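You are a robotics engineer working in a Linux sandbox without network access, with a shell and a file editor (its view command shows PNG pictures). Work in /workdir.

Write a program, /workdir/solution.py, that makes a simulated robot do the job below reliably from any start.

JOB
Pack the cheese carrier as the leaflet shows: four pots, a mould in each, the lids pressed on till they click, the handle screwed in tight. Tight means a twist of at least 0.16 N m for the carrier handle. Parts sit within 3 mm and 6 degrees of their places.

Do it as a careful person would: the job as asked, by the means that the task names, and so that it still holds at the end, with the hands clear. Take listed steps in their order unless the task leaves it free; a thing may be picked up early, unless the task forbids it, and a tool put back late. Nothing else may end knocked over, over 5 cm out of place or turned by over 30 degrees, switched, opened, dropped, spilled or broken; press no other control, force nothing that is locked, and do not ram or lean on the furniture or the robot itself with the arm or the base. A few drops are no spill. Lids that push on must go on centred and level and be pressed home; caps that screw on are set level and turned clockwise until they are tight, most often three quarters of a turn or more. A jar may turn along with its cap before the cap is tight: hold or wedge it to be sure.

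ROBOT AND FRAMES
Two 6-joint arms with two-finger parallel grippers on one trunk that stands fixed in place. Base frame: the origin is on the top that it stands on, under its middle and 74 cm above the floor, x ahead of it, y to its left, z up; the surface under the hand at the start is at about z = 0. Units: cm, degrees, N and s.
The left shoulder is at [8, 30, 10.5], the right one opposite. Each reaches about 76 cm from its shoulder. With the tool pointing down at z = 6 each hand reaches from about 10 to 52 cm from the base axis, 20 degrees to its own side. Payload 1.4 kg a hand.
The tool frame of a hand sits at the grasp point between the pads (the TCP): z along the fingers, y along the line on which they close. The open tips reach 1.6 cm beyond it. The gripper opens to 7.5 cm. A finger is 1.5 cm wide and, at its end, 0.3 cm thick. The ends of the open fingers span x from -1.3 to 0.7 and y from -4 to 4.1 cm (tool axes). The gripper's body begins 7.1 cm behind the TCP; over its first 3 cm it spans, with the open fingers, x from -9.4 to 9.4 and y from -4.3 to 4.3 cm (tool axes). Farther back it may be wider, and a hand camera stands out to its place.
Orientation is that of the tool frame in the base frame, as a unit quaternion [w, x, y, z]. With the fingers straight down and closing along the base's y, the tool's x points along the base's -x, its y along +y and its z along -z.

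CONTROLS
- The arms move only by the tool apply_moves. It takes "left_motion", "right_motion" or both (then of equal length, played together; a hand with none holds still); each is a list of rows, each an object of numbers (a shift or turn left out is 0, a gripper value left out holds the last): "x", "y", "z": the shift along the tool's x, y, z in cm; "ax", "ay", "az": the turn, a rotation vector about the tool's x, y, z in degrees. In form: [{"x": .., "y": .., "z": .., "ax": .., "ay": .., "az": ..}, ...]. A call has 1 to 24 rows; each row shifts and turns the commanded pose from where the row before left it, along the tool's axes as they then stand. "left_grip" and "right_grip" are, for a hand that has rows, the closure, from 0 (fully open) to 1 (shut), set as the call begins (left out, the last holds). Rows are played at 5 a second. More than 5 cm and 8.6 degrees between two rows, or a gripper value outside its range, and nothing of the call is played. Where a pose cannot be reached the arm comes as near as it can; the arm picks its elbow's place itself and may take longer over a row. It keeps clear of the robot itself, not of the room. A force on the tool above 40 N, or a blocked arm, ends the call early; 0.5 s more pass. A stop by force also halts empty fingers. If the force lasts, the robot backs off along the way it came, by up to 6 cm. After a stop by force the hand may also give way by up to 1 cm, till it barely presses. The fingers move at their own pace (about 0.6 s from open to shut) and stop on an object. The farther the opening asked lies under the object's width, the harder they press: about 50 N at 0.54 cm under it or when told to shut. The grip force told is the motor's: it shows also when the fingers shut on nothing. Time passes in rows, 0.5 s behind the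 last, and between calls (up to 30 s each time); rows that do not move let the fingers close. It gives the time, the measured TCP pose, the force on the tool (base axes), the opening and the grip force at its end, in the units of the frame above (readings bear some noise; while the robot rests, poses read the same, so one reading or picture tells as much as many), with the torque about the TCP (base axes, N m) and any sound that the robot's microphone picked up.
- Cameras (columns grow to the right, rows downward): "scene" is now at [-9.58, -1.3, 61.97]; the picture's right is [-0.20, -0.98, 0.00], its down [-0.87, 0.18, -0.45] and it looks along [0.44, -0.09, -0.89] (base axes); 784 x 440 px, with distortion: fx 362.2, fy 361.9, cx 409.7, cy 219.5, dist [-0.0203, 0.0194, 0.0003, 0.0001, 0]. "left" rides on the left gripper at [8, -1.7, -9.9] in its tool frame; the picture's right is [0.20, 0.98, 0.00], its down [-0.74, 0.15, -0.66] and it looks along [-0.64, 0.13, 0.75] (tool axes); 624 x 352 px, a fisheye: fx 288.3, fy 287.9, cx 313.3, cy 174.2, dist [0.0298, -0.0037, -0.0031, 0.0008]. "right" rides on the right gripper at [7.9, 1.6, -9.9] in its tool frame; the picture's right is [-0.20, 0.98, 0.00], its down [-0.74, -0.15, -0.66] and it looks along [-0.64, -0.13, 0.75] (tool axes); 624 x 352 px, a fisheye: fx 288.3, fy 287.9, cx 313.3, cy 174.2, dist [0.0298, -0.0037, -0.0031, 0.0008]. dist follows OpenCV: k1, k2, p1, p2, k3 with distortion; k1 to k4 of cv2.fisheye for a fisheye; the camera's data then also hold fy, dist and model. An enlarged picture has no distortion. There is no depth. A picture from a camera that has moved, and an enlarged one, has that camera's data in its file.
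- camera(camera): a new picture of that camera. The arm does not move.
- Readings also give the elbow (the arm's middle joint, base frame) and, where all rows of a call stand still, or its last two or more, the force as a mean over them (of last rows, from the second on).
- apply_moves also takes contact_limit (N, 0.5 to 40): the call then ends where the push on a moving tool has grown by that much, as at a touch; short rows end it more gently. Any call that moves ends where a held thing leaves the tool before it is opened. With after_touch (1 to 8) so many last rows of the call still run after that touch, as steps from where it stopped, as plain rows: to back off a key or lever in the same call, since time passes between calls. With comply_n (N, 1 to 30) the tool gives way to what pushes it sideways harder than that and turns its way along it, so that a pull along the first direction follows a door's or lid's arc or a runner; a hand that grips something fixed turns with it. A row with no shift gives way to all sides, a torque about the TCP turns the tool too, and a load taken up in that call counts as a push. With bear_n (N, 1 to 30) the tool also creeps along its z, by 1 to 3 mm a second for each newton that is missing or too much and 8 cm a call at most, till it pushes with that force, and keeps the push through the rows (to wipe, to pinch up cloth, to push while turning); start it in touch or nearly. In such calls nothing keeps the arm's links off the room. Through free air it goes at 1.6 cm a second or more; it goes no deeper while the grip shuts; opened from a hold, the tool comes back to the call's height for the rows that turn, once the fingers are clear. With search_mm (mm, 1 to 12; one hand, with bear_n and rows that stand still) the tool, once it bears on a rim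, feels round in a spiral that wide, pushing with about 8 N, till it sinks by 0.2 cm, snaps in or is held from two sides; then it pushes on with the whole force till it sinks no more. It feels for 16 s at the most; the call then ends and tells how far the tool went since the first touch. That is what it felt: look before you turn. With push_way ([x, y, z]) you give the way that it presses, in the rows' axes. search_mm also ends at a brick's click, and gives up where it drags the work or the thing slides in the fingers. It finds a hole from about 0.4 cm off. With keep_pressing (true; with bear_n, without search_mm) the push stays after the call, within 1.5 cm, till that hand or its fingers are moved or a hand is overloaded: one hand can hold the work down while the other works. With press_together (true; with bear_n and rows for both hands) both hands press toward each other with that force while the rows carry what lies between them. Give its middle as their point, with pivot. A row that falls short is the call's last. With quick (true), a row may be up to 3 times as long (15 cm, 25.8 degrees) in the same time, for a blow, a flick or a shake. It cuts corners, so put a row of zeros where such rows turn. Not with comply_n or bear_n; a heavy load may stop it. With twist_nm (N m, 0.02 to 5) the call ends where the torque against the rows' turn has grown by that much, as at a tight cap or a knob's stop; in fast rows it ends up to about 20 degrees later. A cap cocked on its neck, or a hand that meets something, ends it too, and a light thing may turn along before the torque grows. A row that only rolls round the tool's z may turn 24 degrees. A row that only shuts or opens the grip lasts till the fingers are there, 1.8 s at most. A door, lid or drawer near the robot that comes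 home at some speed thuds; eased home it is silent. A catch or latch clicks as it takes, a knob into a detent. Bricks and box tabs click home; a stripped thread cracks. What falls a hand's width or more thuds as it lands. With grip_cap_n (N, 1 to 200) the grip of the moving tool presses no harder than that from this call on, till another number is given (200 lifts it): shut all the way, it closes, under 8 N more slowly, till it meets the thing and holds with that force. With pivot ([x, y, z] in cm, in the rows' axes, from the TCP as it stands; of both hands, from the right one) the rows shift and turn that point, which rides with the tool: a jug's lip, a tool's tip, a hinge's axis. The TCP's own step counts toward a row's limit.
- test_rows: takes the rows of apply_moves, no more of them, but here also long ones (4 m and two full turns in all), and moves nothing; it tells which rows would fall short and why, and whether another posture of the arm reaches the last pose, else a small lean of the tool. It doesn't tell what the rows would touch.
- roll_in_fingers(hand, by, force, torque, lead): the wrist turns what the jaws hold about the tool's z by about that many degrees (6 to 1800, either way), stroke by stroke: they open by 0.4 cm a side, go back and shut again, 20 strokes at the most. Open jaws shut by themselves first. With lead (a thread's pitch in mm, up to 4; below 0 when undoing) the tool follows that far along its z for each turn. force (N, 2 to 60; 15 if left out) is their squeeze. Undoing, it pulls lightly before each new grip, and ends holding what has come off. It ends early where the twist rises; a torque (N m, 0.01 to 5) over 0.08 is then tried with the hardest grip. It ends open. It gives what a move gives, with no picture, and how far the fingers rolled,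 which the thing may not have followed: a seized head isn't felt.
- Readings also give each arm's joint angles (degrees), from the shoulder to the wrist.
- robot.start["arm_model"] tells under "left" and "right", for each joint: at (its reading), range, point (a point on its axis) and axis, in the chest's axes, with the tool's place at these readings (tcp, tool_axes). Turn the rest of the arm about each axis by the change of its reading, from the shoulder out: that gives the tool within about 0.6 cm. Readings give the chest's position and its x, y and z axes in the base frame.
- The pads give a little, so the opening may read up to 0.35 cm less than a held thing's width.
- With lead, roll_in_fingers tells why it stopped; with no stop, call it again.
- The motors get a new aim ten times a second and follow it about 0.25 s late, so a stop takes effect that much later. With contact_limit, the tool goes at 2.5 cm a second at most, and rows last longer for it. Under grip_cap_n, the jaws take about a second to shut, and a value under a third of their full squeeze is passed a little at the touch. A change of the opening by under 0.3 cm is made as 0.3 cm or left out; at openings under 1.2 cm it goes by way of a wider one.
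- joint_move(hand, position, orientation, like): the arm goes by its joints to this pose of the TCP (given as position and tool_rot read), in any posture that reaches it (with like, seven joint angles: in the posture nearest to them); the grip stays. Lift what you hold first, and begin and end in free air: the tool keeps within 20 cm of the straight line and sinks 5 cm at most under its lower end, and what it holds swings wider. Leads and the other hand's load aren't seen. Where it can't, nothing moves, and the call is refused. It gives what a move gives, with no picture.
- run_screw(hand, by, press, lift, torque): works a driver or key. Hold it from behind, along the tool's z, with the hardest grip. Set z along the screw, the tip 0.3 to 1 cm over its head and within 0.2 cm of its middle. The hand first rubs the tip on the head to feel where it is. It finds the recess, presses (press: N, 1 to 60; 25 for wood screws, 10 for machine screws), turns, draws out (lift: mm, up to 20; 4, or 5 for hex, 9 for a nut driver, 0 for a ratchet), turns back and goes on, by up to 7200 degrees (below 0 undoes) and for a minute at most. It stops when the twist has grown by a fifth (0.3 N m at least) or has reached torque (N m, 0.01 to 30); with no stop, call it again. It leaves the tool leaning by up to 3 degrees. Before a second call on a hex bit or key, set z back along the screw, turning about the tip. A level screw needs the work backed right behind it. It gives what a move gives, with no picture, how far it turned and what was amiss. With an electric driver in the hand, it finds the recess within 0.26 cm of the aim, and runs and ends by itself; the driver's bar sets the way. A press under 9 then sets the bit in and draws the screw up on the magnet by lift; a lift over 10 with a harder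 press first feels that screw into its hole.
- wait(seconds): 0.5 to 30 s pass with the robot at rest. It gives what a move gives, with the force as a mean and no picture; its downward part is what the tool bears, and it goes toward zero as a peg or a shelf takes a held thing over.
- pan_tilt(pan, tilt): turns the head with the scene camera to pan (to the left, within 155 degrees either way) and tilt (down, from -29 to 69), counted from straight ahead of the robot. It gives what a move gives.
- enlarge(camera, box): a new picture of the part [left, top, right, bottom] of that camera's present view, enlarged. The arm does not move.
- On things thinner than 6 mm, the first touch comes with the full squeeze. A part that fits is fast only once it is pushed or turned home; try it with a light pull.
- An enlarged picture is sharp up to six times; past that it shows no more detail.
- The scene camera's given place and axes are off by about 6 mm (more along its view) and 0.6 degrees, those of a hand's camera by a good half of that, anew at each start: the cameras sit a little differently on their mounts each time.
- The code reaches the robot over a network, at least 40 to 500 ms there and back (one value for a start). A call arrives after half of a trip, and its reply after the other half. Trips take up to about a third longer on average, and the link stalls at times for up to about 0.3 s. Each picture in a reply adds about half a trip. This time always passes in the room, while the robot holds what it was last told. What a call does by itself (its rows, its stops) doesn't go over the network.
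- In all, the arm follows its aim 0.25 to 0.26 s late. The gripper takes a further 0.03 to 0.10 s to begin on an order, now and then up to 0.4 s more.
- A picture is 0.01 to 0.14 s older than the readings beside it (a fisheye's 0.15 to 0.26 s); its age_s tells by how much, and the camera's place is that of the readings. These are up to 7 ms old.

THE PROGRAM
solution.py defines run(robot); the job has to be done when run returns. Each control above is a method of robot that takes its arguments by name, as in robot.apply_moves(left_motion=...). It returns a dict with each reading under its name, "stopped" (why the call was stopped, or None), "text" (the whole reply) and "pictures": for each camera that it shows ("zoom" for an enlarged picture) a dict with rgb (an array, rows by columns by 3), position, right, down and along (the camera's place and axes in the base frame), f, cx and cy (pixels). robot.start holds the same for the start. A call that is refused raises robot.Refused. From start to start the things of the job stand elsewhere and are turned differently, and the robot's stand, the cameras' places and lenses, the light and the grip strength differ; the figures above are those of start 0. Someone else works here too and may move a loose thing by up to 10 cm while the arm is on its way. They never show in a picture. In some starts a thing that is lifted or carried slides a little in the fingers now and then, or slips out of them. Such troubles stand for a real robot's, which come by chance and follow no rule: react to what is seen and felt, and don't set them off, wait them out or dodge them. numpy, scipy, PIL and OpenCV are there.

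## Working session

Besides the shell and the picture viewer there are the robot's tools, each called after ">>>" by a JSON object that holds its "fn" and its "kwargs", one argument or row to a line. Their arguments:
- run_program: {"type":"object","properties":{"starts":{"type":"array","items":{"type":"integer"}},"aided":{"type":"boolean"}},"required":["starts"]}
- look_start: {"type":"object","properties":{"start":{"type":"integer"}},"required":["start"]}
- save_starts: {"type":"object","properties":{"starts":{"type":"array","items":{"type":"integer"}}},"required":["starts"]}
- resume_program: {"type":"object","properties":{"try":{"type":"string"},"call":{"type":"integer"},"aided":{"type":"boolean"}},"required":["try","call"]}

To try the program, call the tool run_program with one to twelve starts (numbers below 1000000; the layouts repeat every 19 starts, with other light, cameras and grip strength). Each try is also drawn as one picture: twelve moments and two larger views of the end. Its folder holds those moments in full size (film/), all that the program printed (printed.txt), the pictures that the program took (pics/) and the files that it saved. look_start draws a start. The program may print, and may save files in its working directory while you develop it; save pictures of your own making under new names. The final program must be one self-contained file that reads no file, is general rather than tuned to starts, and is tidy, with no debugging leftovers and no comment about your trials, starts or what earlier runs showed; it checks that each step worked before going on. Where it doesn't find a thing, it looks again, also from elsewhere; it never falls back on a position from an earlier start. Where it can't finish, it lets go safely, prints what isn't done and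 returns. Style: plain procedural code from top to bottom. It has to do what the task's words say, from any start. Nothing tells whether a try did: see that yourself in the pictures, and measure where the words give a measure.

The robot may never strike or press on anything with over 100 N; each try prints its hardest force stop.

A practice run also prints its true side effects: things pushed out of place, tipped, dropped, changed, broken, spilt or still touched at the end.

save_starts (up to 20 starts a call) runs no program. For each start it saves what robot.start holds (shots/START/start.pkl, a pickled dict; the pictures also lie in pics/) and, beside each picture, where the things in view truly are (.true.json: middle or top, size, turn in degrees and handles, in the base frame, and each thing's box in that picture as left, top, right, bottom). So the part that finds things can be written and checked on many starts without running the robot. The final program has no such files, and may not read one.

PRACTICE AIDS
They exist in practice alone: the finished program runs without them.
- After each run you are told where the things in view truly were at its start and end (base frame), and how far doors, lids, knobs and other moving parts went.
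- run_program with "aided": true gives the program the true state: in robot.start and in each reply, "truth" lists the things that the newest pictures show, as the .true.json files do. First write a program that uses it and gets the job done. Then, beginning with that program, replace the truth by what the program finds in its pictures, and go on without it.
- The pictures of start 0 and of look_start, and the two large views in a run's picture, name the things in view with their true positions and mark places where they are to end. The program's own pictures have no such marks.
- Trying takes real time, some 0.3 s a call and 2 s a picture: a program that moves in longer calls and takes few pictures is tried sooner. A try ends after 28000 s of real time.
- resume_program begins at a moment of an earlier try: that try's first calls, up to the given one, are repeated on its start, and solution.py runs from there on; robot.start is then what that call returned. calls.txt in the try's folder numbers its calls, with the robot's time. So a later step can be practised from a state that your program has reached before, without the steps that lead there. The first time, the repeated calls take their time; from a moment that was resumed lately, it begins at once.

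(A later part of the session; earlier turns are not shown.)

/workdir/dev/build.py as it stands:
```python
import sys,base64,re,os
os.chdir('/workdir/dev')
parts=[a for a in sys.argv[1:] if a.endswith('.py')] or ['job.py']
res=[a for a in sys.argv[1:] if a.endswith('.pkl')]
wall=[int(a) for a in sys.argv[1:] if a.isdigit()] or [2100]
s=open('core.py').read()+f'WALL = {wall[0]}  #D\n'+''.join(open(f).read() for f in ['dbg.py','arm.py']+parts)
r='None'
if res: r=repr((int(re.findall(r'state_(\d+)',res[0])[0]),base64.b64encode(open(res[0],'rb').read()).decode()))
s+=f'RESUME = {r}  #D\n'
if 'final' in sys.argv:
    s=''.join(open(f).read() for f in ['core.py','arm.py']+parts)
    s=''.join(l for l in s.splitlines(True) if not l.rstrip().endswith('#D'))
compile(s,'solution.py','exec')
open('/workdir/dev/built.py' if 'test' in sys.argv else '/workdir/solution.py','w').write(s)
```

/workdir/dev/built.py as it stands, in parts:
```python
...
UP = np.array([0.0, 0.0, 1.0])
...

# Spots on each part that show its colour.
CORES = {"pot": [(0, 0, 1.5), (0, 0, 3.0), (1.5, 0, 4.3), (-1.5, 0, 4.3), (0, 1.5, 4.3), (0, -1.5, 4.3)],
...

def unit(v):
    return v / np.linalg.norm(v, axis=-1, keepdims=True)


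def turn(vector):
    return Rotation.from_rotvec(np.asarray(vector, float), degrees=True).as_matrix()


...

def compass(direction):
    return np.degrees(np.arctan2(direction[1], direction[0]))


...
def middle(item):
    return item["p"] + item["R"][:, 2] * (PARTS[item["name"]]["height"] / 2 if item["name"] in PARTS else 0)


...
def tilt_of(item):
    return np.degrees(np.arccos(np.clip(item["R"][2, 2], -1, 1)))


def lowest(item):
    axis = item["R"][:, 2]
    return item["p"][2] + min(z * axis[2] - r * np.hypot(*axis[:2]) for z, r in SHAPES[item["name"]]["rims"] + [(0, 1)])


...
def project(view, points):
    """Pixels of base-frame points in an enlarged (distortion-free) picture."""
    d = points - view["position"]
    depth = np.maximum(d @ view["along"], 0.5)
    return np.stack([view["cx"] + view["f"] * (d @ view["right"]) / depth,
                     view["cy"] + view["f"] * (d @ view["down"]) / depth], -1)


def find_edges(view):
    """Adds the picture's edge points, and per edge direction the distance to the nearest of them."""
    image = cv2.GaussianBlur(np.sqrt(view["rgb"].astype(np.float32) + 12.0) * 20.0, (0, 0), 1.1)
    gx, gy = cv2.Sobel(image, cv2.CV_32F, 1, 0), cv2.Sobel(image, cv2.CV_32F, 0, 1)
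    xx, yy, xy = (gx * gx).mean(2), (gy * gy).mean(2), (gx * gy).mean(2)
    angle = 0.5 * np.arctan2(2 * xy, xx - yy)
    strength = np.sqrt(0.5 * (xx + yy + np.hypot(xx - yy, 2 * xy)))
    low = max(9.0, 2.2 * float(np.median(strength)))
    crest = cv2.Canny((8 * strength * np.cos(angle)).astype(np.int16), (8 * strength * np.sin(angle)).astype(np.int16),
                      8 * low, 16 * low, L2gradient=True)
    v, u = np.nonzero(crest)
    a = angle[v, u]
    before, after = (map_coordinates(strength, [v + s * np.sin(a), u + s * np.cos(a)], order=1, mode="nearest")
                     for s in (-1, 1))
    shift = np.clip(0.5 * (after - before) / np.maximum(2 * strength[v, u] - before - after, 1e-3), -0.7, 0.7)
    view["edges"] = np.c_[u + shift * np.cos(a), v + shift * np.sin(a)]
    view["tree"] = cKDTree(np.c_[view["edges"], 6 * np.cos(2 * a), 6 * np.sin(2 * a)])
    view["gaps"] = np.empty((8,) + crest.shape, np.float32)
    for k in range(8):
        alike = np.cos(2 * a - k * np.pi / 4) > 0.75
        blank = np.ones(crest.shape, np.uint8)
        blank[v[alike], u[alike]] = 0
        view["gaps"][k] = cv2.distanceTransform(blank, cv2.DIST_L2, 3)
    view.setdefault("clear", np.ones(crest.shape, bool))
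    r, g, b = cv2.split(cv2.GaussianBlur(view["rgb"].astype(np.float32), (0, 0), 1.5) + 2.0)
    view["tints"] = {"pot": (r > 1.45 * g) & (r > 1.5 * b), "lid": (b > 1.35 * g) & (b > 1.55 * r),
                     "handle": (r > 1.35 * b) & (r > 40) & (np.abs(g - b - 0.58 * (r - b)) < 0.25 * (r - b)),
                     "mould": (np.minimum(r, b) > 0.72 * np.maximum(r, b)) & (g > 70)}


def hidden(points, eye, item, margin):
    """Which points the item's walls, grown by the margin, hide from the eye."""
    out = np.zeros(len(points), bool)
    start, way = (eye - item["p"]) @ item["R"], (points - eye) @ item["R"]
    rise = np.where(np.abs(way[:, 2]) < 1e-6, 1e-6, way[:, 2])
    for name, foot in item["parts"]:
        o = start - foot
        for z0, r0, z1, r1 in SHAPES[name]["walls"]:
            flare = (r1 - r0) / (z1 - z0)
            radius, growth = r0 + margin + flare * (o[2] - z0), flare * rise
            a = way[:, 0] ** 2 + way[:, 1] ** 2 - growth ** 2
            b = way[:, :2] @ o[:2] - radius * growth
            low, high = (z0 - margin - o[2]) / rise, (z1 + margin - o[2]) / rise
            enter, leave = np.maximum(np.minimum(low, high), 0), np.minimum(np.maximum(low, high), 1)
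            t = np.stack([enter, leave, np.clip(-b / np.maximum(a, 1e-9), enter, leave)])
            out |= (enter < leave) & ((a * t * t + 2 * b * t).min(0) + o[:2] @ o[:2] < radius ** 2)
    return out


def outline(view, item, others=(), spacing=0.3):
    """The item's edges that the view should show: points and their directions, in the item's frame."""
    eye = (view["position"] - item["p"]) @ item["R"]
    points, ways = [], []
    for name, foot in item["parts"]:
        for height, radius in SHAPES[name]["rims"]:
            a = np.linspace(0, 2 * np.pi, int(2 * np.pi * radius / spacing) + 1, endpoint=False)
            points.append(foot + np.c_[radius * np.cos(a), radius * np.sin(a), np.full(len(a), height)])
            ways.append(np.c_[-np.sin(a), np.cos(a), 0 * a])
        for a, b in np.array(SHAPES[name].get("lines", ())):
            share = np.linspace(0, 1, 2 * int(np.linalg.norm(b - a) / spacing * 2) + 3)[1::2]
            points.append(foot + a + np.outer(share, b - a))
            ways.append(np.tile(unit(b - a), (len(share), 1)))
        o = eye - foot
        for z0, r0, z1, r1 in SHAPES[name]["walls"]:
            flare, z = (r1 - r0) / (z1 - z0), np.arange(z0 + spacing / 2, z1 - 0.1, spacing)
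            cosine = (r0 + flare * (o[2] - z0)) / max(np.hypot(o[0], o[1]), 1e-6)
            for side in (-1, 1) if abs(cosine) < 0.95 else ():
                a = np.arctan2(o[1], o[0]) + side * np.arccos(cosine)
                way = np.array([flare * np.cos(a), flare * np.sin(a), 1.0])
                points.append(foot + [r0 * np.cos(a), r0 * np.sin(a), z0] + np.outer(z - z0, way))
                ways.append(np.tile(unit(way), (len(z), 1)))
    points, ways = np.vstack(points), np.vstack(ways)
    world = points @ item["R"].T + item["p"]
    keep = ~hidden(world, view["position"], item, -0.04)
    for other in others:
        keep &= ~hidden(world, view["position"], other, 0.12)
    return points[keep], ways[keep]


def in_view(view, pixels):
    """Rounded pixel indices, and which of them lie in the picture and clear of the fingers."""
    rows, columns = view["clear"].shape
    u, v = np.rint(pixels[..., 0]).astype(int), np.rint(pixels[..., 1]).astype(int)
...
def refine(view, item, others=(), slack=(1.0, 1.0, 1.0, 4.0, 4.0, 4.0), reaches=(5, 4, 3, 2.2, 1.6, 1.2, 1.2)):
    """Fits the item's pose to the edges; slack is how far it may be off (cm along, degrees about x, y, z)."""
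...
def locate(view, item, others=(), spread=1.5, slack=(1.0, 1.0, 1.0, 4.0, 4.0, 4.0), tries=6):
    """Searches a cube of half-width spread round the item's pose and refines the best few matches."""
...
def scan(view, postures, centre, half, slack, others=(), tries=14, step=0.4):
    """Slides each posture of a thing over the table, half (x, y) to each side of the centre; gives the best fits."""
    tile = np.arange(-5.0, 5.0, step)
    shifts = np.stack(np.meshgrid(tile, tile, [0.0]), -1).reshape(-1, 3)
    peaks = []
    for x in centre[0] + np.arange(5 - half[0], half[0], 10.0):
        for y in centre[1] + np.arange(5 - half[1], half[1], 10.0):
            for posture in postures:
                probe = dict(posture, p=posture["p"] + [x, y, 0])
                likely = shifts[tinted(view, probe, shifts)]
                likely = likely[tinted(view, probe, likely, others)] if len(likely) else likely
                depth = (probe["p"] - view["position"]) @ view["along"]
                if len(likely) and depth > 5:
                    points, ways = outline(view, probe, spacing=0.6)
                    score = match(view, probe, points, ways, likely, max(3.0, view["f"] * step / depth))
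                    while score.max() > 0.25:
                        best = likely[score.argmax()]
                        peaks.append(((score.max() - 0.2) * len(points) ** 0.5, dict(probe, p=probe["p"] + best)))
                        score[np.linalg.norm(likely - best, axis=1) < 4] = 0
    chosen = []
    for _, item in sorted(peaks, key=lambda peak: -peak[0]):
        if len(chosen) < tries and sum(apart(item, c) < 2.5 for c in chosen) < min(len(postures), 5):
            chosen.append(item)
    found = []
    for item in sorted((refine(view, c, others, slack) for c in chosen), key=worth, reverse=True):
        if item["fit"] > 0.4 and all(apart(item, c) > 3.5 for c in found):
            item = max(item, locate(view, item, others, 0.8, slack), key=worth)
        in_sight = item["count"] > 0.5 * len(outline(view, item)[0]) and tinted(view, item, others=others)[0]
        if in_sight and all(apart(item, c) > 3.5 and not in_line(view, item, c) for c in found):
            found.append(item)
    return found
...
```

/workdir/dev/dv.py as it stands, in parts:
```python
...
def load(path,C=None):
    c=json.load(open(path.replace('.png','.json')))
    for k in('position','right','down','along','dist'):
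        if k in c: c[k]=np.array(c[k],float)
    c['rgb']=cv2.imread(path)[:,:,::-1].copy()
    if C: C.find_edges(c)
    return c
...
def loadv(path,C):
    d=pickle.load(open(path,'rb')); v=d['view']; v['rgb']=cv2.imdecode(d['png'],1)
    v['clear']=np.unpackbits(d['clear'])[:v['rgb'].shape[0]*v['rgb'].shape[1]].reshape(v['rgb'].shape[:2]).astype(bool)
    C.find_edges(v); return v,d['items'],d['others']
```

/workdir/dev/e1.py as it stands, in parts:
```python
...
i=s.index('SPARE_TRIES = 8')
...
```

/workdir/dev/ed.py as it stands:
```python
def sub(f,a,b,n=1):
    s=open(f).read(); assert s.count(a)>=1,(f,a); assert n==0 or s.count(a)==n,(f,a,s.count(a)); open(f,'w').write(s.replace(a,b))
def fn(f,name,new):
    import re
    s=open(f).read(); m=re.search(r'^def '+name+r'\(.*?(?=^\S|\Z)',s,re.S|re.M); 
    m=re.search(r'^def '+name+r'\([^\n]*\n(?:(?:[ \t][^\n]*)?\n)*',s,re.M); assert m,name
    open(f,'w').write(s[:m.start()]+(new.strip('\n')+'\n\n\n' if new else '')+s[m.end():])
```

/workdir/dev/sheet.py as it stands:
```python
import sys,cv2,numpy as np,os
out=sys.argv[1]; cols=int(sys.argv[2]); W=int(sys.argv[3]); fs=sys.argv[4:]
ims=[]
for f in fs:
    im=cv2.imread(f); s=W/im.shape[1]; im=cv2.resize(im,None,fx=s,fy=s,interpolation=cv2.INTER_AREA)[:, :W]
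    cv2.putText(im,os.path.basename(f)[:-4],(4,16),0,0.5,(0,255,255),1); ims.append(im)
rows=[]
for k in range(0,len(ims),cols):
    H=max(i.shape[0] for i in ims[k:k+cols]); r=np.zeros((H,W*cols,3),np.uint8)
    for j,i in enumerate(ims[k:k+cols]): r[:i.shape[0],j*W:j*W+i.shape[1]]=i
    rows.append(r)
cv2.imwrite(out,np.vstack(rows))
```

```bash
cd /workdir/dev; python - <<'E'
from ed import *
s=open('core.py').read()
a=s.index('# Spots on each part that show its colour.'); b=s.index('def unit(v)')
s=s[:a]+'''# Rings (height, radius) just under the coloured surface of each part.
PAINT = {"pot": [(0.8, 2.0), (2.6, 2.1), (4.4, 2.2), (3.0, 0.8)], "mould": [(1.0, 1.6), (4.8, 2.2), (4.8, 0.9)],
         "lid": [(0.6, 2.3), (0.6, 1.6), (1.5, 0.4)], "handle": [(8.8, 1.0), (10.0, 1.0), (9.4, 0.4)]}


'''+s[b:]
a=s.index('    view["tints"] = {"pot"'); b=s.index('def hidden(')
s=s[:a]+'''    warm, cool = (g - b) / np.maximum(r - b, 1e-3), (g - r) / np.maximum(b - r, 1e-3)
    view["tints"] = {"pot": (b < 0.75 * r) & (warm > -0.25) & (warm < 0.38),
                     "handle": (b < 0.8 * r) & (warm > 0.34) & (warm < 0.8) & (r > 30),
                     "lid": (r < 0.8 * b) & (cool > -0.1) & (cool < 0.46),
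                     "mould": (np.minimum(r, b) > 0.72 * np.maximum(r, b)) & (g > 45)}


'''+s[b:]
open('core.py','w').write(s)
sub('core.py','''def compass(direction):''','''def ring(height, radius, count):
    angles = np.linspace(0, 2 * np.pi, count, endpoint=False)
    return np.c_[radius * np.cos(angles), radius * np.sin(angles), np.full(count, height)]


def compass(direction):''')
sub('core.py','''            a = np.linspace(0, 2 * np.pi, int(2 * np.pi * radius / spacing) + 1, endpoint=False)
            points.append(foot + np.c_[radius * np.cos(a), radius * np.sin(a), np.full(len(a), height)])
            ways.append(np.c_[-np.sin(a), np.cos(a), 0 * a])
''','''            rim = ring(height, radius, int(2 * np.pi * radius / spacing) + 1)
            points.append(foot + rim)
            ways.append(np.cross(UP, rim) / radius)
''')
sub('core.py','''        keep &= ~hidden(world, view["position"], other, 0.12)
    return points[keep], ways[keep]
''','''        keep &= ~hidden(world, view["position"], other, 0.12)
    points, ways, world = points[keep], ways[keep], world[keep]
    # Where a rim is seen edge-on its points crowd together; only one of them per cell of the picture counts.
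    cell = THIN * spacing * view["f"] / max((middle(item) - view["position"]) @ view["along"], 1.0)
    first = np.unique(np.floor(project(view, world) / cell) @ [1.0, 1e4], return_index=True)[1]
    return points[first], ways[first]
''')
sub('core.py','def unit(v):','THIN = 0.6\n\n\ndef unit(v):')
fn('core.py','tinted','''
def tinted(view, item, others=(), shifts=np.zeros((1, 3)), density=16):
    """For each shift of the item, the share of what is to be seen of it that has its colour."""
    name = item["name"]
    if name not in PAINT:
        return np.ones(len(shifts))
    spots = np.vstack([ring(*circle, density) for circle in PAINT[name]]) @ item["R"].T + item["p"] + shifts[:, None]
    u, v, seen = in_view(view, project(view, spots))
    for other in others:
        seen &= ~hidden(spots.reshape(-1, 3), view["position"], other, 0.0).reshape(seen.shape)
    return (view["tints"][name][v, u] & seen).sum(1) / np.maximum(seen.sum(1), 0.35 * seen.shape[1])
''')
sub('core.py','''                likely = shifts[tinted(view, probe, shifts)]
                likely = likely[tinted(view, probe, likely, others)] if len(likely) else likely
''','''                likely = shifts[tinted(view, probe, (), shifts, 3) > 0.55]
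                likely = likely[tinted(view, probe, others, likely, 3) > 0.55] if len(likely) else likely
''')
sub('core.py','and tinted(view, item, others=others)[0]','and tinted(view, item, others)[0] > 0.5')
E
python build.py test
cat > b1.py <<'E'
import glob,pickle,cv2,numpy as np,signal,collections,sys
import built as S
from dv import *
signal.alarm(0)
rows=[]
for f in sorted(glob.glob('../runs/01*/v*.pkl')+glob.glob('../runs/009*/v*.pkl')):
    tag=f.split('_',2)[2][:-4]
    if not tag.startswith(('sight','loose','inspect','fallen')): continue
    d=pickle.load(open(f,'rb'))
    if 'png' not in d or not d['items']: continue
    v,items,_=loadv(f,S)
    for it in items:
        if 'name' not in it or it['name'] not in S.PARTS or it.get('fit',0)<0.45: continue
        n=S.refine(v,it,(),(1,1,1,8,8,8))
        rows.append((it['name'],f[8:],v['position'][2]>45,it['fit'],it['count'],n['fit'],n['count'],S.tinted(v,n)[0],n['p'],S.tilt_of(n),S.lowest(n),np.linalg.norm(n['p']-it['p'])))
pickle.dump(rows,open('/tmp/b1.pkl','wb'))
E
time python b1.py; python - <<'E'
import pickle,numpy as np
np.set_printoptions(precision=2,suppress=True,linewidth=200)
rows=pickle.load(open('/tmp/b1.pkl','rb'))
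for name in('pot','mould','lid','handle'):
    R=[r for r in rows if r[0]==name]
    good=[r for r in R if r[3]>0.72 and r[8][0]<44 and (r[9]<10 or name=='handle')]
    for head in(True,False):
        G=[r for r in good if r[2]==head]
        if G: print(name,'head' if head else 'hand',len(G),'oldfit',np.percentile([r[3] for r in G],[0,10,50]),'fit',np.percentile([r[5] for r in G],[0,10,50]),'count',np.percentile([r[6] for r in G],[0,10,50]),'tint',np.percentile([r[7] for r in G],[0,5,10,50]),'moved',np.percentile([r[11] for r in G],[50,90]))
    for r in R:
        if not any(r is g for g in good) and r[5]>0.5 or (any(r is g for g in good) and r[7]<0.6): print('     ',r[1],'old %.2f/%d new %.2f/%d tint %.2f'%r[3:8],r[8],'tilt %.0f low %.1f'%r[9:11])
E
```

```text
pot head 19 oldfit [0.8  0.86 0.89] fit [0.8  0.87 0.91] count [157. 158. 160.] tint [0.72 0.75 0.75 1.  ] moved [0.24 1.26]
pot hand 54 oldfit [0.76 0.87 0.93] fit [0.77 0.87 0.93] count [ 86.  122.4 154. ] tint [0.75 0.81 0.86 0.98] moved [0.01 0.04]
      009_start7/v044_loose_pot.pkl old 0.71/87 new 0.77/85 tint 1.00 [39.02 44.33  0.32] tilt 3 low 0.3
      012_start21/v005_loose_pot.pkl old 0.56/166 new 0.53/160 tint 0.81 [39.21 23.75  0.6 ] tilt 0 low 0.6
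      012_start32/v005_loose_pot.pkl old 0.68/166 new 0.68/161 tint 0.94 [35.5  47.57  1.23] tilt 0 low 1.2
      012_start32/v019_fallen_pot.pkl old 0.68/166 new 0.67/161 tint 0.81 [32.45 45.47  4.93] tilt 4 low 4.9
      012_start32/v019_fallen_pot.pkl old 0.67/165 new 0.66/160 tint 0.56 [39.78 42.6   5.94] tilt 91 low 3.2
      012_start32/v019_fallen_pot.pkl old 0.67/67 new 0.58/51 tint 0.45 [45.58  5.59  5.98] tilt 142 low 0.4
      012_start32/v019_loose_pot.pkl old 0.66/166 new 0.65/160 tint 0.92 [35.64 47.69  1.08] tilt 0 low 1.1
mould head 15 oldfit [0.79 0.81 0.87] fit [0.83 0.84 0.87] count [171.  171.4 174. ] tint [1. 1. 1. 1.] moved [0.24 1.34]
mould hand 36 oldfit [0.74 0.8  0.9 ] fit [0.74 0.79 0.9 ] count [114.  157.5 164.5] tint [0.79 1.   1.   1.  ] moved [0.   0.01]
      009_start7/v086_loose_mould.pkl old 0.61/176 new 0.63/165 tint 1.00 [ 40.45 -19.7    0.56] tilt 1 low 0.5
      009_start7/v104_loose_mould.pkl old 0.70/166 new 0.70/157 tint 1.00 [ 40.42 -28.17   0.14] tilt 1 low 0.1
      009_start7/v123_loose_mould.pkl old 0.56/172 new 0.60/160 tint 1.00 [ 40.38 -27.66  -0.08] tilt 1 low -0.1
      012_start21/v181_loose_mould.pkl old 0.69/99 new 0.69/93 tint 1.00 [ 39.56 -39.49   1.01] tilt 2 low 1.0
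      012_start21/v251_fallen_mould.pkl old 0.87/101 new 0.80/53 tint 0.88 [42.26 -2.48  9.79] tilt 136 low 4.2
      012_start21/v251_fallen_mould.pkl old 0.63/174 new 0.64/180 tint 0.77 [ 37.41 -19.66   4.2 ] tilt 3 low 4.1
      012_start21/v251_fallen_mould.pkl old 0.62/194 new 0.51/122 tint 1.00 [33.73  4.89  3.5 ] tilt 44 low 2.2
      012_start21/v251_fallen_mould.pkl old 0.59/193 new 0.65/144 tint 0.71 [ 50.42 -16.26   7.7 ] tilt 82 low 5.6
      012_start21/v251_fallen_mould.pkl old 0.66/126 new 0.55/82 tint 1.00 [33.45 -3.99  3.8 ] tilt 43 low 2.5
      012_start21/v253_fallen_mould.pkl old 0.73/195 new 0.56/110 tint 1.00 [ 60.7  -29.17  11.04] tilt 148 low 5.2
      012_start21/v253_fallen_mould.pkl old 0.73/166 new 0.61/85 tint 0.74 [ 47.37 -16.57   8.91] tilt 88 low 6.4
      012_start21/v253_fallen_mould.pkl old 0.71/159 new 0.75/160 tint 0.85 [ 37.86 -20.69   3.34] tilt 6 low 3.2
      012_start21/v253_fallen_mould.pkl old 0.79/135 new 0.74/81 tint 0.94 [53.17 -8.97  2.78] tilt 70 low 0.9
      012_start21/v253_fallen_mould.pkl old 0.64/193 new 0.58/134 tint 1.00 [ 55.87 -22.55   4.97] tilt 22 low 4.3
      012_start21/v255_inspect.pkl old 0.61/129 new 0.52/104 tint 0.67 [ 30.34 -18.64   5.74] tilt 91 low 3.0
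      012_start21/v268_inspect.pkl old 0.94/119 new 0.53/106 tint 0.71 [ 32.03 -18.5    1.93] tilt 89 low -0.7
      012_start21/v276_inspect.pkl old 0.90/125 new 0.51/110 tint 0.67 [ 34.79 -18.85  -3.14] tilt 88 low -5.7
      012_start21/v284_inspect.pkl old 0.91/127 new 0.53/108 tint 0.67 [ 34.05 -18.62  -2.46] tilt 89 low -5.1
      012_start21/v288_inspect.pkl old 0.91/121 new 0.55/108 tint 0.67 [ 35.69 -18.65  -1.05] tilt 87 low -3.6
      012_start38/v127_loose_mould.pkl old 0.71/104 new 0.71/101 tint 1.00 [ 40.09 -37.73   1.04] tilt 2 low 1.0
lid head 28 oldfit [0.77 0.81 0.84] fit [0.74 0.79 0.83] count [129. 130. 132.] tint [1. 1. 1. 1.] moved [0.23 0.45]
lid hand 31 oldfit [0.76 0.83 0.88] fit [0.76 0.81 0.89] count [ 98. 121. 127.] tint [1. 1. 1. 1.] moved [0.02 0.04]
      012_start21/v242_loose_lid.pkl old 0.58/151 new 0.54/131 tint 0.83 [ 31.25 -39.91   0.74] tilt 3 low 0.7
      012_start32/v273_fallen_lid.pkl old 0.62/112 new 0.61/95 tint 0.40 [48.26  8.48  7.06] tilt 69 low 4.7
      012_start32/v273_fallen_lid.pkl old 0.63/96 new 0.63/86 tint 0.55 [48.07  4.49  5.54] tilt 26 low 4.8
      012_start32/v273_fallen_lid.pkl old 0.63/81 new 0.60/74 tint 0.73 [ 47.32 -10.54   2.91] tilt 147 low 0.6
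      012_start32/v273_fallen_lid.pkl old 0.94/41 new 0.93/31 tint 1.00 [47.83 -4.69  3.  ] tilt 87 low 0.3
      012_start32/v275_inspect.pkl old 0.71/77 new 0.69/69 tint 0.85 [ 51.28 -12.14   1.41] tilt 154 low -0.9
      012_start32/v275_loose_lid.pkl old 0.60/151 new 0.61/128 tint 0.98 [ 52.44 -11.88  -1.12] tilt 4 low -1.2
      012_start32/v275_loose_lid.pkl old 0.54/144 new 0.55/129 tint 1.00 [ 60.92 -10.68   1.06] tilt 11 low 0.9
      012_start32/v275_loose_lid.pkl old 0.54/93 new 0.51/84 tint 1.00 [49.69 -5.55  1.34] tilt 7 low 1.2
      012_start32/v279_inspect.pkl old 0.90/70 new 0.91/67 tint 0.98 [ 53.23 -14.62  -0.47] tilt 157 low -2.8
      012_start32/v279_loose_lid.pkl old 0.56/146 new 0.58/130 tint 1.00 [ 61.77 -13.52   0.27] tilt 8 low 0.1
      012_start32/v279_loose_lid.pkl old 0.55/149 new 0.56/128 tint 0.85 [ 52.02 -14.98   0.05] tilt 7 low -0.1
      012_start32/v279_loose_lid.pkl old 0.56/121 new 0.58/113 tint 0.98 [58.77 -5.59  0.68] tilt 10 low 0.5
      012_start32/v279_loose_lid.pkl old 0.53/146 new 0.53/130 tint 0.88 [50.53 -8.2  -0.3 ] tilt 3 low -0.3
handle head 5 oldfit [0.72 0.73 0.78] fit [0.75 0.75 0.78] count [129. 129. 135.] tint [0.94 0.94 0.95 1.  ] moved [0.08 0.23]
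handle hand 12 oldfit [0.73 0.75 0.79] fit [0.55 0.72 0.78] count [ 35.   57.7 123.5] tint [0.   0.   0.06 0.89] moved [0.02 0.17]
      009_start7/v084_loose_handle.pkl old 0.58/147 new 0.70/131 tint 1.00 [ 23.69 -29.97  -0.03] tilt 87 low -1.4
      009_start7/v258_loose_handle.pkl old 0.56/147 new 0.63/125 tint 1.00 [ 23.26 -29.71   1.1 ] tilt 95 low -1.1
      009_start7/v266_loose_handle.pkl old 0.55/146 new 0.65/124 tint 1.00 [ 23.26 -29.72   1.17] tilt 96 low -1.3
      009_start7/v273_fallen_handle.pkl old 0.59/81 new 0.57/38 tint 1.00 [ 17.21 -17.04  13.77] tilt 148 low 4.2
      009_start7/v273_fallen_handle.pkl old 0.57/81 new 0.63/40 tint 1.00 [ 19.02 -18.02  10.58] tilt 148 low 1.0
      009_start7/v273_fallen_handle.pkl old 0.54/64 new 0.53/63 tint 0.17 [30.85  6.41  8.82] tilt 140 low -0.0
      009_start7/v273_fallen_handle.pkl old 0.51/82 new 0.51/57 tint 0.12 [26.81  5.31 14.74] tilt 143 low 5.6
      009_start7/v273_loose_handle.pkl old 0.54/147 new 0.63/125 tint 1.00 [ 23.26 -29.71   1.13] tilt 96 low -1.2
      009_start7/v276_fallen_handle.pkl old 0.59/81 new 0.61/41 tint 1.00 [ 17.15 -16.95  13.94] tilt 148 low 4.4
      009_start7/v276_fallen_handle.pkl old 0.57/81 new 0.55/41 tint 1.00 [ 19.01 -18.01  10.6 ] tilt 147 low 1.1
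      009_start7/v276_fallen_handle.pkl old 0.55/90 new 0.50/68 tint 0.00 [46.85  1.87  5.87] tilt 45 low 4.9
      009_start7/v276_loose_handle.pkl old 0.54/147 new 0.68/127 tint 1.00 [ 23.39 -29.83   0.84] tilt 95 low -1.4
      009_start7/v279_fallen_handle.pkl old 0.59/81 new 0.67/39 tint 0.88 [ 17.49 -17.21  13.29] tilt 149 low 3.7
      009_start7/v279_fallen_handle.pkl old 0.53/74 new 0.55/43 tint 0.04 [51.18  2.96  1.66] tilt 46 low 0.7
      009_start7/v279_fallen_handle.pkl old 0.53/84 new 0.56/65 tint 0.02 [36.73  4.37 14.67] tilt 144 low 5.5
      009_start7/v279_fallen_handle.pkl old 0.51/84 new 0.55/65 tint 0.02 [39.39  1.77 14.78] tilt 142 low 5.8
      009_start7/v279_loose_handle.pkl old 0.54/147 new 0.65/127 tint 1.00 [ 23.38 -29.83   0.84] tilt 95 low -1.4
      009_start7/v282_fallen_handle.pkl old 0.80/46 new 0.71/35 tint 0.00 [25.11  4.96  6.14] tilt 43 low 5.2
      009_start7/v282_fallen_handle.pkl old 0.72/82 new 0.68/61 tint 0.08 [48.8   8.18  2.17] tilt 54 low 1.0
      009_start7/v282_fallen_handle.pkl old 0.66/113 new 0.67/84 tint 0.10 [47.74  6.27  6.6 ] tilt 63 low 5.4
      009_start7/v282_fallen_handle.pkl old 0.65/82 new 0.64/66 tint 0.04 [51.43 -1.33  6.69] tilt 73 low 5.4
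      009_start7/v282_fallen_handle.pkl old 0.61/64 new 0.59/49 tint 0.06 [28.94  4.04 14.54] tilt 151 low 4.8
      009_start7/v282_fallen_handle.pkl old 0.58/78 new 0.55/57 tint 0.04 [27.49 -6.78 14.4 ] tilt 140 low 5.5
      009_start7/v282_loose_handle.pkl old 0.77/30 new 0.55/53 tint 0.00 [28.9   8.21  2.09] tilt 91 low 0.4
      009_start7/v288_fallen_handle.pkl old 0.64/70 new 0.67/44 tint 0.02 [21.36 -1.52 14.91] tilt 143 low 5.8
      009_start7/v288_fallen_handle.pkl old 0.57/73 new 0.52/37 tint 0.00 [33.47  5.39  6.22] tilt 47 low 5.2
      009_start7/v290_sight.pkl old 0.68/55 new 0.58/36 tint 0.04 [21.56  0.2  14.05] tilt 143 low 4.9
      009_start7/v298_inspect.pkl old 0.60/75 new 0.54/59 tint 0.02 [20.6  -2.87 17.72] tilt 144 low 8.5
      009_start7/v307_fallen_handle.pkl old 0.68/89 new 0.65/69 tint 0.85 [61.03 13.44  5.73] tilt 69 low 4.4
      009_start7/v311_fallen_handle.pkl old 0.64/72 new 0.63/43 tint 0.88 [48.59  5.23 11.23] tilt 112 low 6.1
      009_start7/v315_inspect.pkl old 0.57/79 new 0.59/64 tint 0.04 [21.08 -2.05 15.95] tilt 145 low 6.6
      010_start7/v256_loose_handle.pkl old 0.53/106 new 0.80/100 tint 1.00 [ 23.8  -30.6    2.06] tilt 89 low 0.7
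      011_start7/v278_sight.pkl old 0.70/137 new 0.71/127 tint 0.92 [ 40.08 -19.11   0.39] tilt 1 low 0.4
      011_start7/v289_loose_handle.pkl old 0.71/138 new 0.71/127 tint 0.88 [ 39.36 -18.92   0.55] tilt 1 low 0.5
      011_start7/v289_loose_handle.pkl old 0.48/123 new 0.51/108 tint 0.65 [42.12 -9.88  3.89] tilt 89 low 2.5
      011_start7/v291_sight.pkl old 0.70/138 new 0.70/130 tint 0.92 [ 39.71 -19.2    0.41] tilt 1 low 0.4
      012_start21/v179_loose_handle.pkl old 0.69/149 new 0.69/140 tint 1.00 [  2.86 -55.74   1.27] tilt 89 low -0.1
      012_start32/v105_loose_handle.pkl old 0.70/143 new 0.70/127 tint 1.00 [ 13.25 -26.19   0.82] tilt 85 low -0.6
      012_start38/v300_fallen_handle.pkl old 0.71/72 new 0.64/39 tint 1.00 [ 39.9  -44.23  10.55] tilt 141 low 1.6
      012_start38/v300_inspect.pkl old 0.75/138 new 0.76/128 tint 0.56 [ 40.62 -44.95   0.7 ] tilt 2 low 0.6
      012_start38/v309_sight.pkl old 0.67/136 new 0.68/127 tint 0.85 [ 40.65 -44.9    0.55] tilt 1 low 0.5
real	0m19.791s
user	0m18.269s
sys	0m0.692s
```

```bash
cd /workdir/dev; cat > b2.py <<'E'
import glob,pickle,cv2,numpy as np,signal,collections,sys,time
import built as S
from dv import *
signal.alarm(0)
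for f in sorted(glob.glob('../runs/012*/v*seat.pkl')+glob.glob('../runs/012*/v*nocarrier.pkl')+glob.glob('../runs/012*/v*check.pkl')):
    d=pickle.load(open(f,'rb'))
    c=d['items'][-1]
    if c['fit']>0.66: continue
    v,items,_=loadv(f,S); others=items[:-1]
    out=[]
    t=time.time()
    for yaw in (0,3,-3,6,-6):
        n=S.locate(v,dict(c,R=S.turn([0,0,yaw])@c['R']),others,1.5,(1,1,1,3,3,4))
        out.append('%.2f/%d %s y%.1f t%.1f'%(n['fit'],n['count'],n['p'],S.compass(n['R'][:,0]),S.tilt_of(n)))
    print(f[8:],'%.2f'%c['fit'],c['p'],'%.1f'%S.compass(c['R'][:,0]),'%.1fs'%(time.time()-t)); print('     ',' | '.join(out))
E
python b2.py; python sheet.py /tmp/s.jpg 3 620 ../runs/012_start38/v014_seat.jpg ../runs/012_start38/v017_nocarrier.jpg ../runs/012_start38/v039*.jpg ../runs/012_start38/v042*.jpg ../runs/012_start32/v114_seat.jpg
```

```text
012_start21/v188_seat.pkl 0.61 [ 34.31 -15.31   0.44] -1.4 1.6s
      0.77/475 [ 34.34 -15.25   0.3 ] y-1.7 t0.3 | 0.46/451 [ 34.13 -15.46   0.33] y1.2 t1.2 | 0.49/477 [ 34.13 -15.08   0.39] y-3.9 t0.3 | 0.41/437 [ 33.89 -15.76   0.29] y4.7 t1.2 | 0.42/479 [ 34.   -14.85   0.28] y-6.3 t0.3
012_start32/v021_nocarrier.pkl 0.34 [32.85  2.21  0.45] -1.3 1.3s
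      0.32/573 [32.85  2.21  0.44] y-1.3 t0.7 | 0.29/571 [32.95  2.32  0.44] y-0.0 t0.4 | 0.38/587 [32.67  2.05  0.47] y-3.8 t0.6 | 0.28/572 [33.22  2.61  0.42] y3.8 t0.6 | 0.29/600 [32.43  1.83  0.47] y-6.6 t0.8
012_start32/v114_seat.pkl 0.48 [23.69  3.02  0.67] -2.7 1.7s
      0.65/465 [23.66  3.19  0.42] y-4.0 t0.3 | 0.46/452 [23.91  2.81  0.6 ] y0.2 t0.4 | 0.76/462 [23.59  3.2   0.52] y-4.6 t0.7 | 0.45/452 [24.2   2.55  0.57] y3.8 t0.5 | 0.50/479 [23.33  3.5   0.56] y-8.1 t0.4
012_start32/v186_seat.pkl 0.66 [23.86  3.18  0.37] -2.9 1.6s
      0.66/566 [23.86  3.18  0.37] y-2.9 t0.1 | 0.44/576 [24.08  2.95  0.39] y0.1 t0.3 | 0.44/576 [23.7   3.38  0.4 ] y-5.3 t0.4 | 0.41/553 [24.28  2.71  0.51] y2.9 t0.8 | 0.36/574 [23.49  3.69  0.35] y-8.7 t0.3
012_start32/v198_check.pkl 0.66 [23.92  3.01  0.28] -2.4 1.5s
      0.66/532 [23.92  2.99  0.33] y-2.3 t0.3 | 0.40/514 [23.64  2.8   0.7 ] y0.1 t0.4 | 0.42/549 [23.72  2.85  0.41] y-4.8 t0.5 | 0.35/521 [24.35  2.44  0.55] y3.4 t1.1 | 0.34/546 [23.45  2.7   0.24] y-7.9 t0.5
012_start38/v014_seat.pkl 0.45 [33.47 -5.27 -0.01] -5.2 0.9s
      0.47/308 [33.45 -5.23  0.  ] y-4.6 t0.6 | 0.91/312 [33.44 -5.29  0.06] y-2.3 t0.9 | 0.37/302 [33.46 -5.25 -0.03] y-8.1 t0.5 | 0.64/316 [33.45 -5.29  0.04] y-1.9 t0.5 | 0.33/296 [34.35 -4.76 -0.15] y-11.0 t1.5
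012_start38/v017_nocarrier.pkl 0.36 [33.46 -5.24  0.06] -3.4 0.9s
      0.44/325 [33.54 -5.26  0.01] y-2.1 t2.6 | 0.73/326 [33.53 -5.4  -0.05] y-2.0 t0.8 | 0.30/319 [33.69 -5.13 -0.7 ] y-5.6 t2.4 | 0.36/323 [33.23 -5.61  0.03] y1.7 t0.7 | 0.27/331 [34.06 -4.75  0.2 ] y-9.2 t1.5
012_start38/v039_seat.pkl 0.45 [33.25 -5.32  0.15] -3.7 0.9s
      0.51/308 [33.33 -5.39 -0.01] y-2.9 t0.2 | 0.91/317 [33.26 -5.53 -0.03] y-2.7 t2.9 | 0.34/313 [33.44 -5.46 -0.24] y-6.4 t0.5 | 0.40/324 [32.96 -5.79 -0.03] y1.4 t1.7 | 0.37/291 [33.83 -5.01 -0.04] y-9.8 t2.3
012_start38/v042_seat.pkl 0.50 [33.47 -5.38 -0.02] -2.7 0.9s
      0.62/272 [33.42 -5.48 -0.07] y-2.4 t2.0 | 0.80/274 [33.38 -5.49 -0.02] y-2.4 t2.5 | 0.36/276 [33.75 -5.13  0.  ] y-6.5 t1.4 | 0.35/276 [33.14 -5.83 -0.12] y2.5 t0.7 | 0.33/276 [33.93 -4.96  0.03] y-9.1 t1.7
012_start38/v048_check.pkl 0.63 [33.56 -5.29  0.04] -2.7 0.8s
      0.84/302 [33.55 -5.32  0.03] y-2.6 t0.6 | 0.41/296 [33.35 -5.43  0.08] y-1.1 t1.8 | 0.44/301 [33.71 -5.02  0.18] y-5.7 t0.6 | 0.35/295 [33.02 -5.69  0.18] y3.3 t0.7 | 0.34/303 [33.96 -4.86  0.14] y-8.5 t1.1
012_start38/v116_seat.pkl 0.53 [34.04 -7.23  0.07] -3.8 1.4s
      0.76/561 [34.1  -7.24  0.15] y-3.2 t0.5 | 0.48/574 [34.19 -7.12  0.11] y-1.4 t0.6 | 0.42/550 [33.89 -7.4   0.11] y-5.7 t0.3 | 0.35/492 [33.73 -7.56  0.27] y1.2 t0.8 | 0.33/529 [33.52 -7.61  0.03] y-9.4 t0.6
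012_start38/v193_seat.pkl 0.47 [33.9 -7.1 -0.2] -2.2 1.7s
      0.53/536 [33.84 -7.1  -0.02] y-1.9 t0.7 | 0.39/533 [34.04 -7.26 -0.12] y0.6 t1.1 | 0.39/562 [33.89 -6.88 -0.44] y-4.8 t0.4 | 0.38/517 [34.11 -7.51  0.22] y2.6 t1.3 | 0.40/525 [33.38 -6.65  0.09] y-7.7 t1.2
012_start38/v196_seat.pkl 0.57 [33.92 -7.5   0.1 ] -2.0 1.5s
      0.57/513 [33.91 -7.5   0.11] y-1.9 t0.1 | 0.43/506 [34.1  -7.71  0.11] y0.6 t0.3 | 0.43/523 [33.86 -7.3  -0.15] y-4.3 t0.8 | 0.35/510 [34.37 -7.96  0.11] y3.9 t0.2 | 0.39/508 [33.42 -7.02  0.27] y-8.4 t0.3
012_start38/v208_check.pkl 0.64 [34.15 -7.09 -0.03] -2.6 1.6s
      0.66/494 [34.14 -7.1  -0.02] y-2.6 t0.1 | 0.38/487 [34.35 -7.34  0.05] y1.0 t1.1 | 0.40/486 [34.18 -7.1  -0.08] y-4.2 t0.9 | 0.30/486 [34.57 -7.53  0.03] y3.3 t0.6 | 0.35/468 [33.69 -6.64  0.14] y-8.5 t0.5
012_start38/v239_seat.pkl 0.58 [33.19 -6.72 -0.08] -2.6 2.0s
      0.61/682 [33.16 -6.74  0.01] y-2.0 t1.9 | 0.44/673 [33.25 -6.94  0.06] y0.3 t2.1 | 0.47/694 [33.38 -6.62 -0.12] y-4.7 t0.7 | 0.37/692 [33.51 -7.05 -0.06] y2.9 t1.5 | 0.44/664 [32.83 -6.22 -0.04] y-7.5 t2.1
012_start38/v242_seat.pkl 0.56 [33.26 -6.74 -0.12] -2.6 1.9s
      0.57/679 [33.27 -6.73 -0.12] y-2.7 t0.1 | 0.45/677 [33.27 -6.95  0.03] y-0.1 t1.9 | 0.49/678 [33.49 -6.64 -0.22] y-4.7 t0.8 | 0.41/675 [33.69 -7.16 -0.1 ] y3.9 t1.7 | 0.44/668 [32.71 -6.19  0.  ] y-8.6 t1.9
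012_start38/v259_seat.pkl 0.66 [33.25 -6.58 -0.13] -1.4 1.5s
      0.69/786 [33.26 -6.57 -0.16] y-1.5 t0.2 | 0.57/760 [33.42 -6.31 -0.24] y0.8 t1.0 | 0.64/764 [33.3  -6.56 -0.2 ] y-1.9 t0.1 | 0.48/718 [33.64 -6.11 -0.19] y4.5 t0.7 | 0.38/796 [32.68 -7.12 -0.03] y-7.0 t0.7
012_start38/v313_seat.pkl 0.54 [33.74 -6.41  0.02] -1.8 2.1s
      0.55/1149 [33.74 -6.41  0.01] y-1.8 t0.1 | 0.38/1128 [33.7  -6.36  0.01] y0.2 t0.8 | 0.42/1143 [33.92 -6.27 -0.14] y-3.9 t0.3 | 0.28/1074 [33.34 -6.82  0.11] y3.4 t0.4 | 0.30/1097 [34.17 -6.02  0.18] y-7.6 t0.2
012_start38/v315_seat.pkl 0.56 [34.08 -6.77 -0.05] -1.6 2.0s
      0.58/1097 [34.07 -6.75 -0.04] y-1.6 t0.2 | 0.36/1071 [34.29 -6.81 -0.1 ] y0.8 t0.7 | 0.37/1097 [34.24 -6.71 -0.06] y-3.7 t1.7 | 0.28/1005 [34.51 -7.21  0.07] y4.0 t0.8 | 0.29/1107 [33.65 -6.28  0.08] y-7.4 t0.9
012_start38/v422_check.pkl 0.60 [34.11 -6.93 -0.02] -2.0 2.1s
      0.61/961 [34.1  -6.93 -0.01] y-1.9 t0.0 | 0.38/957 [34.27 -6.77 -0.06] y0.5 t0.4 | 0.36/981 [33.91 -7.04 -0.13] y-4.0 t0.3 | 0.29/982 [34.53 -6.57  0.06] y3.9 t0.5 | 0.31/992 [33.61 -7.3  -0.05] y-7.5 t0.8
```

View /tmp/s.jpg

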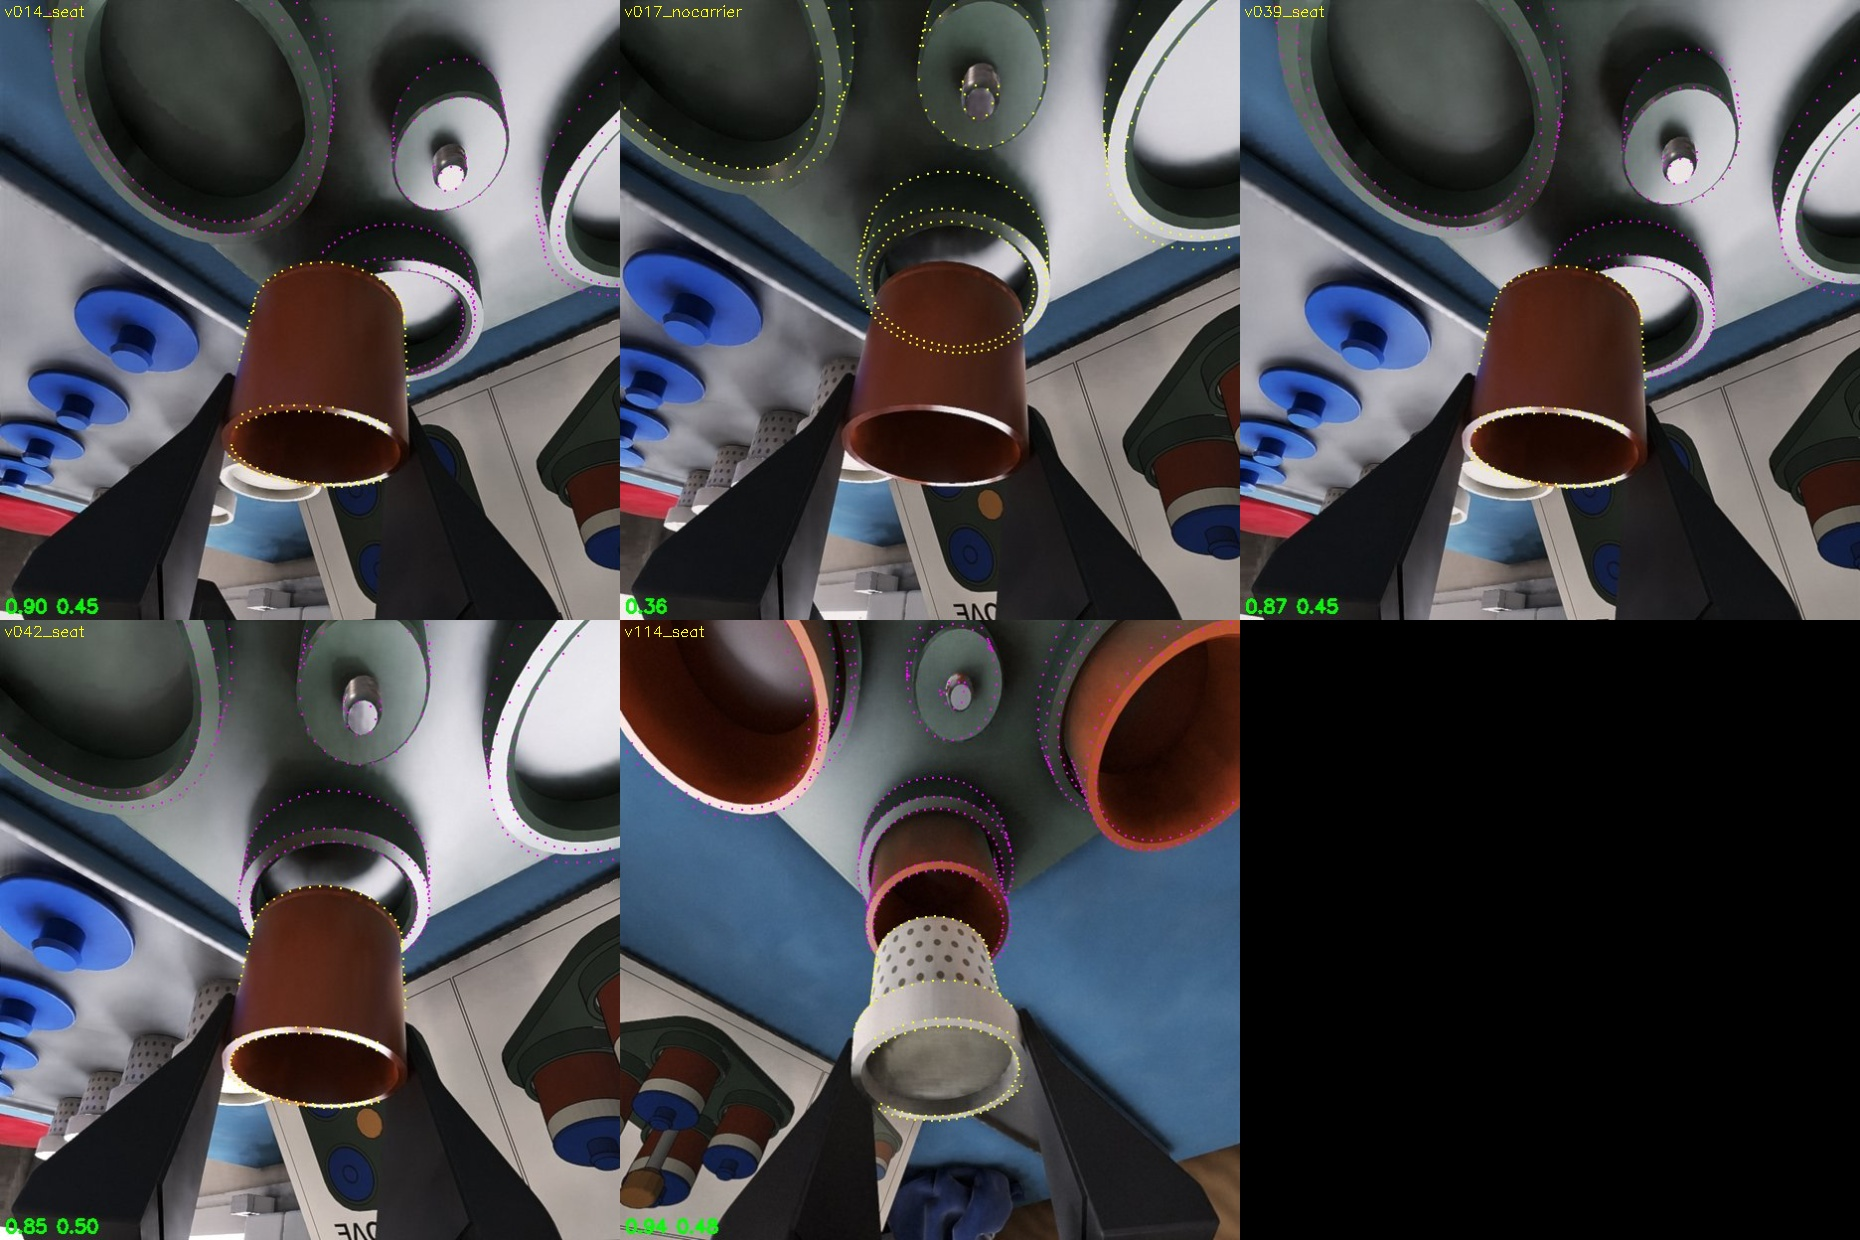

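```bash
cd /workdir/dev; cat > b3.py <<'E'
import glob,pickle,cv2,numpy as np,signal,collections,sys,time
import built as S
from dv import *
signal.alarm(0)
rng=np.random.default_rng(0)
fs=sorted(glob.glob('../runs/012*/v*seat.pkl')+glob.glob('../runs/012*/v*check.pkl'))[::4]
SL=(1,1,1,3,3,4)
def base(v,c,o): return S.locate(v,c,o,1.5,SL)
def wide(v,c,o):
    a=S.locate(v,c,o,1.5,SL)
    b=S.refine(v,a,o,SL,(14,12,10,8,7,6,5,4,3,2.2,1.6,1.2,1.2))
    return max(a,b,key=lambda i:i['fit'])
def again(v,c,o):
    a=S.locate(v,c,o,1.5,SL)
    for k in range(3):
        b=S.refine(v,a,o,SL,(8,7,6,5,4,3,2.2,1.6,1.2,1.2))
        if b['fit']<a['fit']+0.01: return max(a,b,key=lambda i:i['fit'])
        a=b
    return a
def seeds(v,c,o):
    a=S.locate(v,c,o,1.5,SL)
    for sp in((0,0,0),(0,0,2.5),(0,0,-2.5),(0,0,0)):
        if a['fit']>0.75: break
        b=S.locate(v,dict(a,R=S.turn(sp)@a['R']),o,0.8,SL,3); a=max(a,b,key=lambda i:i['fit'])
    return a
def both(v,c,o):
    a=S.locate(v,c,o,1.5,SL)
    for sp in((0,0,0),(0,0,2.5),(0,0,-2.5),(0,0,0)):
        b=S.refine(v,a,o,SL,(14,12,10,8,7,6,5,4,3,2.2,1.6,1.2,1.2));a=max(a,b,key=lambda i:i['fit'])
        if a['fit']>0.75: break
        b=S.locate(v,dict(a,R=S.turn(sp)@a['R']),o,0.8,SL,3); a=max(a,b,key=lambda i:i['fit'])
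    return a
M=dict(base=base,wide=wide,again=again,seeds=seeds,both=both); res=collections.defaultdict(list); T=collections.Counter()
for f in fs:
    v,items,_=loadv(f,S); c=items[-1]; o=items[:-1]
    out=collections.defaultdict(list)
    for k in range(3):
        g=dict(c,p=c['p']+rng.normal(0,.5,3),R=S.turn(rng.normal(0,[1.5,1.5,2.5]))@c['R'])
        for n,m in M.items():
            t=time.time(); out[n].append(m(v,g,o)['fit']); T[n]+=time.time()-t
    best=max(max(x) for x in out.values())
    for n in M: res[n]+=[x-best for x in out[n]]
for n in M: r=np.array(res[n]); print(n,len(r),'ok',(r>-0.05).mean().round(2),(r>-0.15).mean().round(2),'mean',r.mean().round(3),'t',round(T[n]/len(r),2))
E
time python b3.py
```

```text
base 78 ok 0.51 0.58 mean -0.15 t 0.28
wide 78 ok 0.87 0.88 mean -0.047 t 0.29
again 78 ok 0.9 0.9 mean -0.038 t 0.29
seeds 78 ok 0.94 0.96 mean -0.02 t 0.66
both 78 ok 0.97 0.99 mean -0.01 t 0.56
real	2m43.947s
user	2m23.940s
sys	0m20.106s
```

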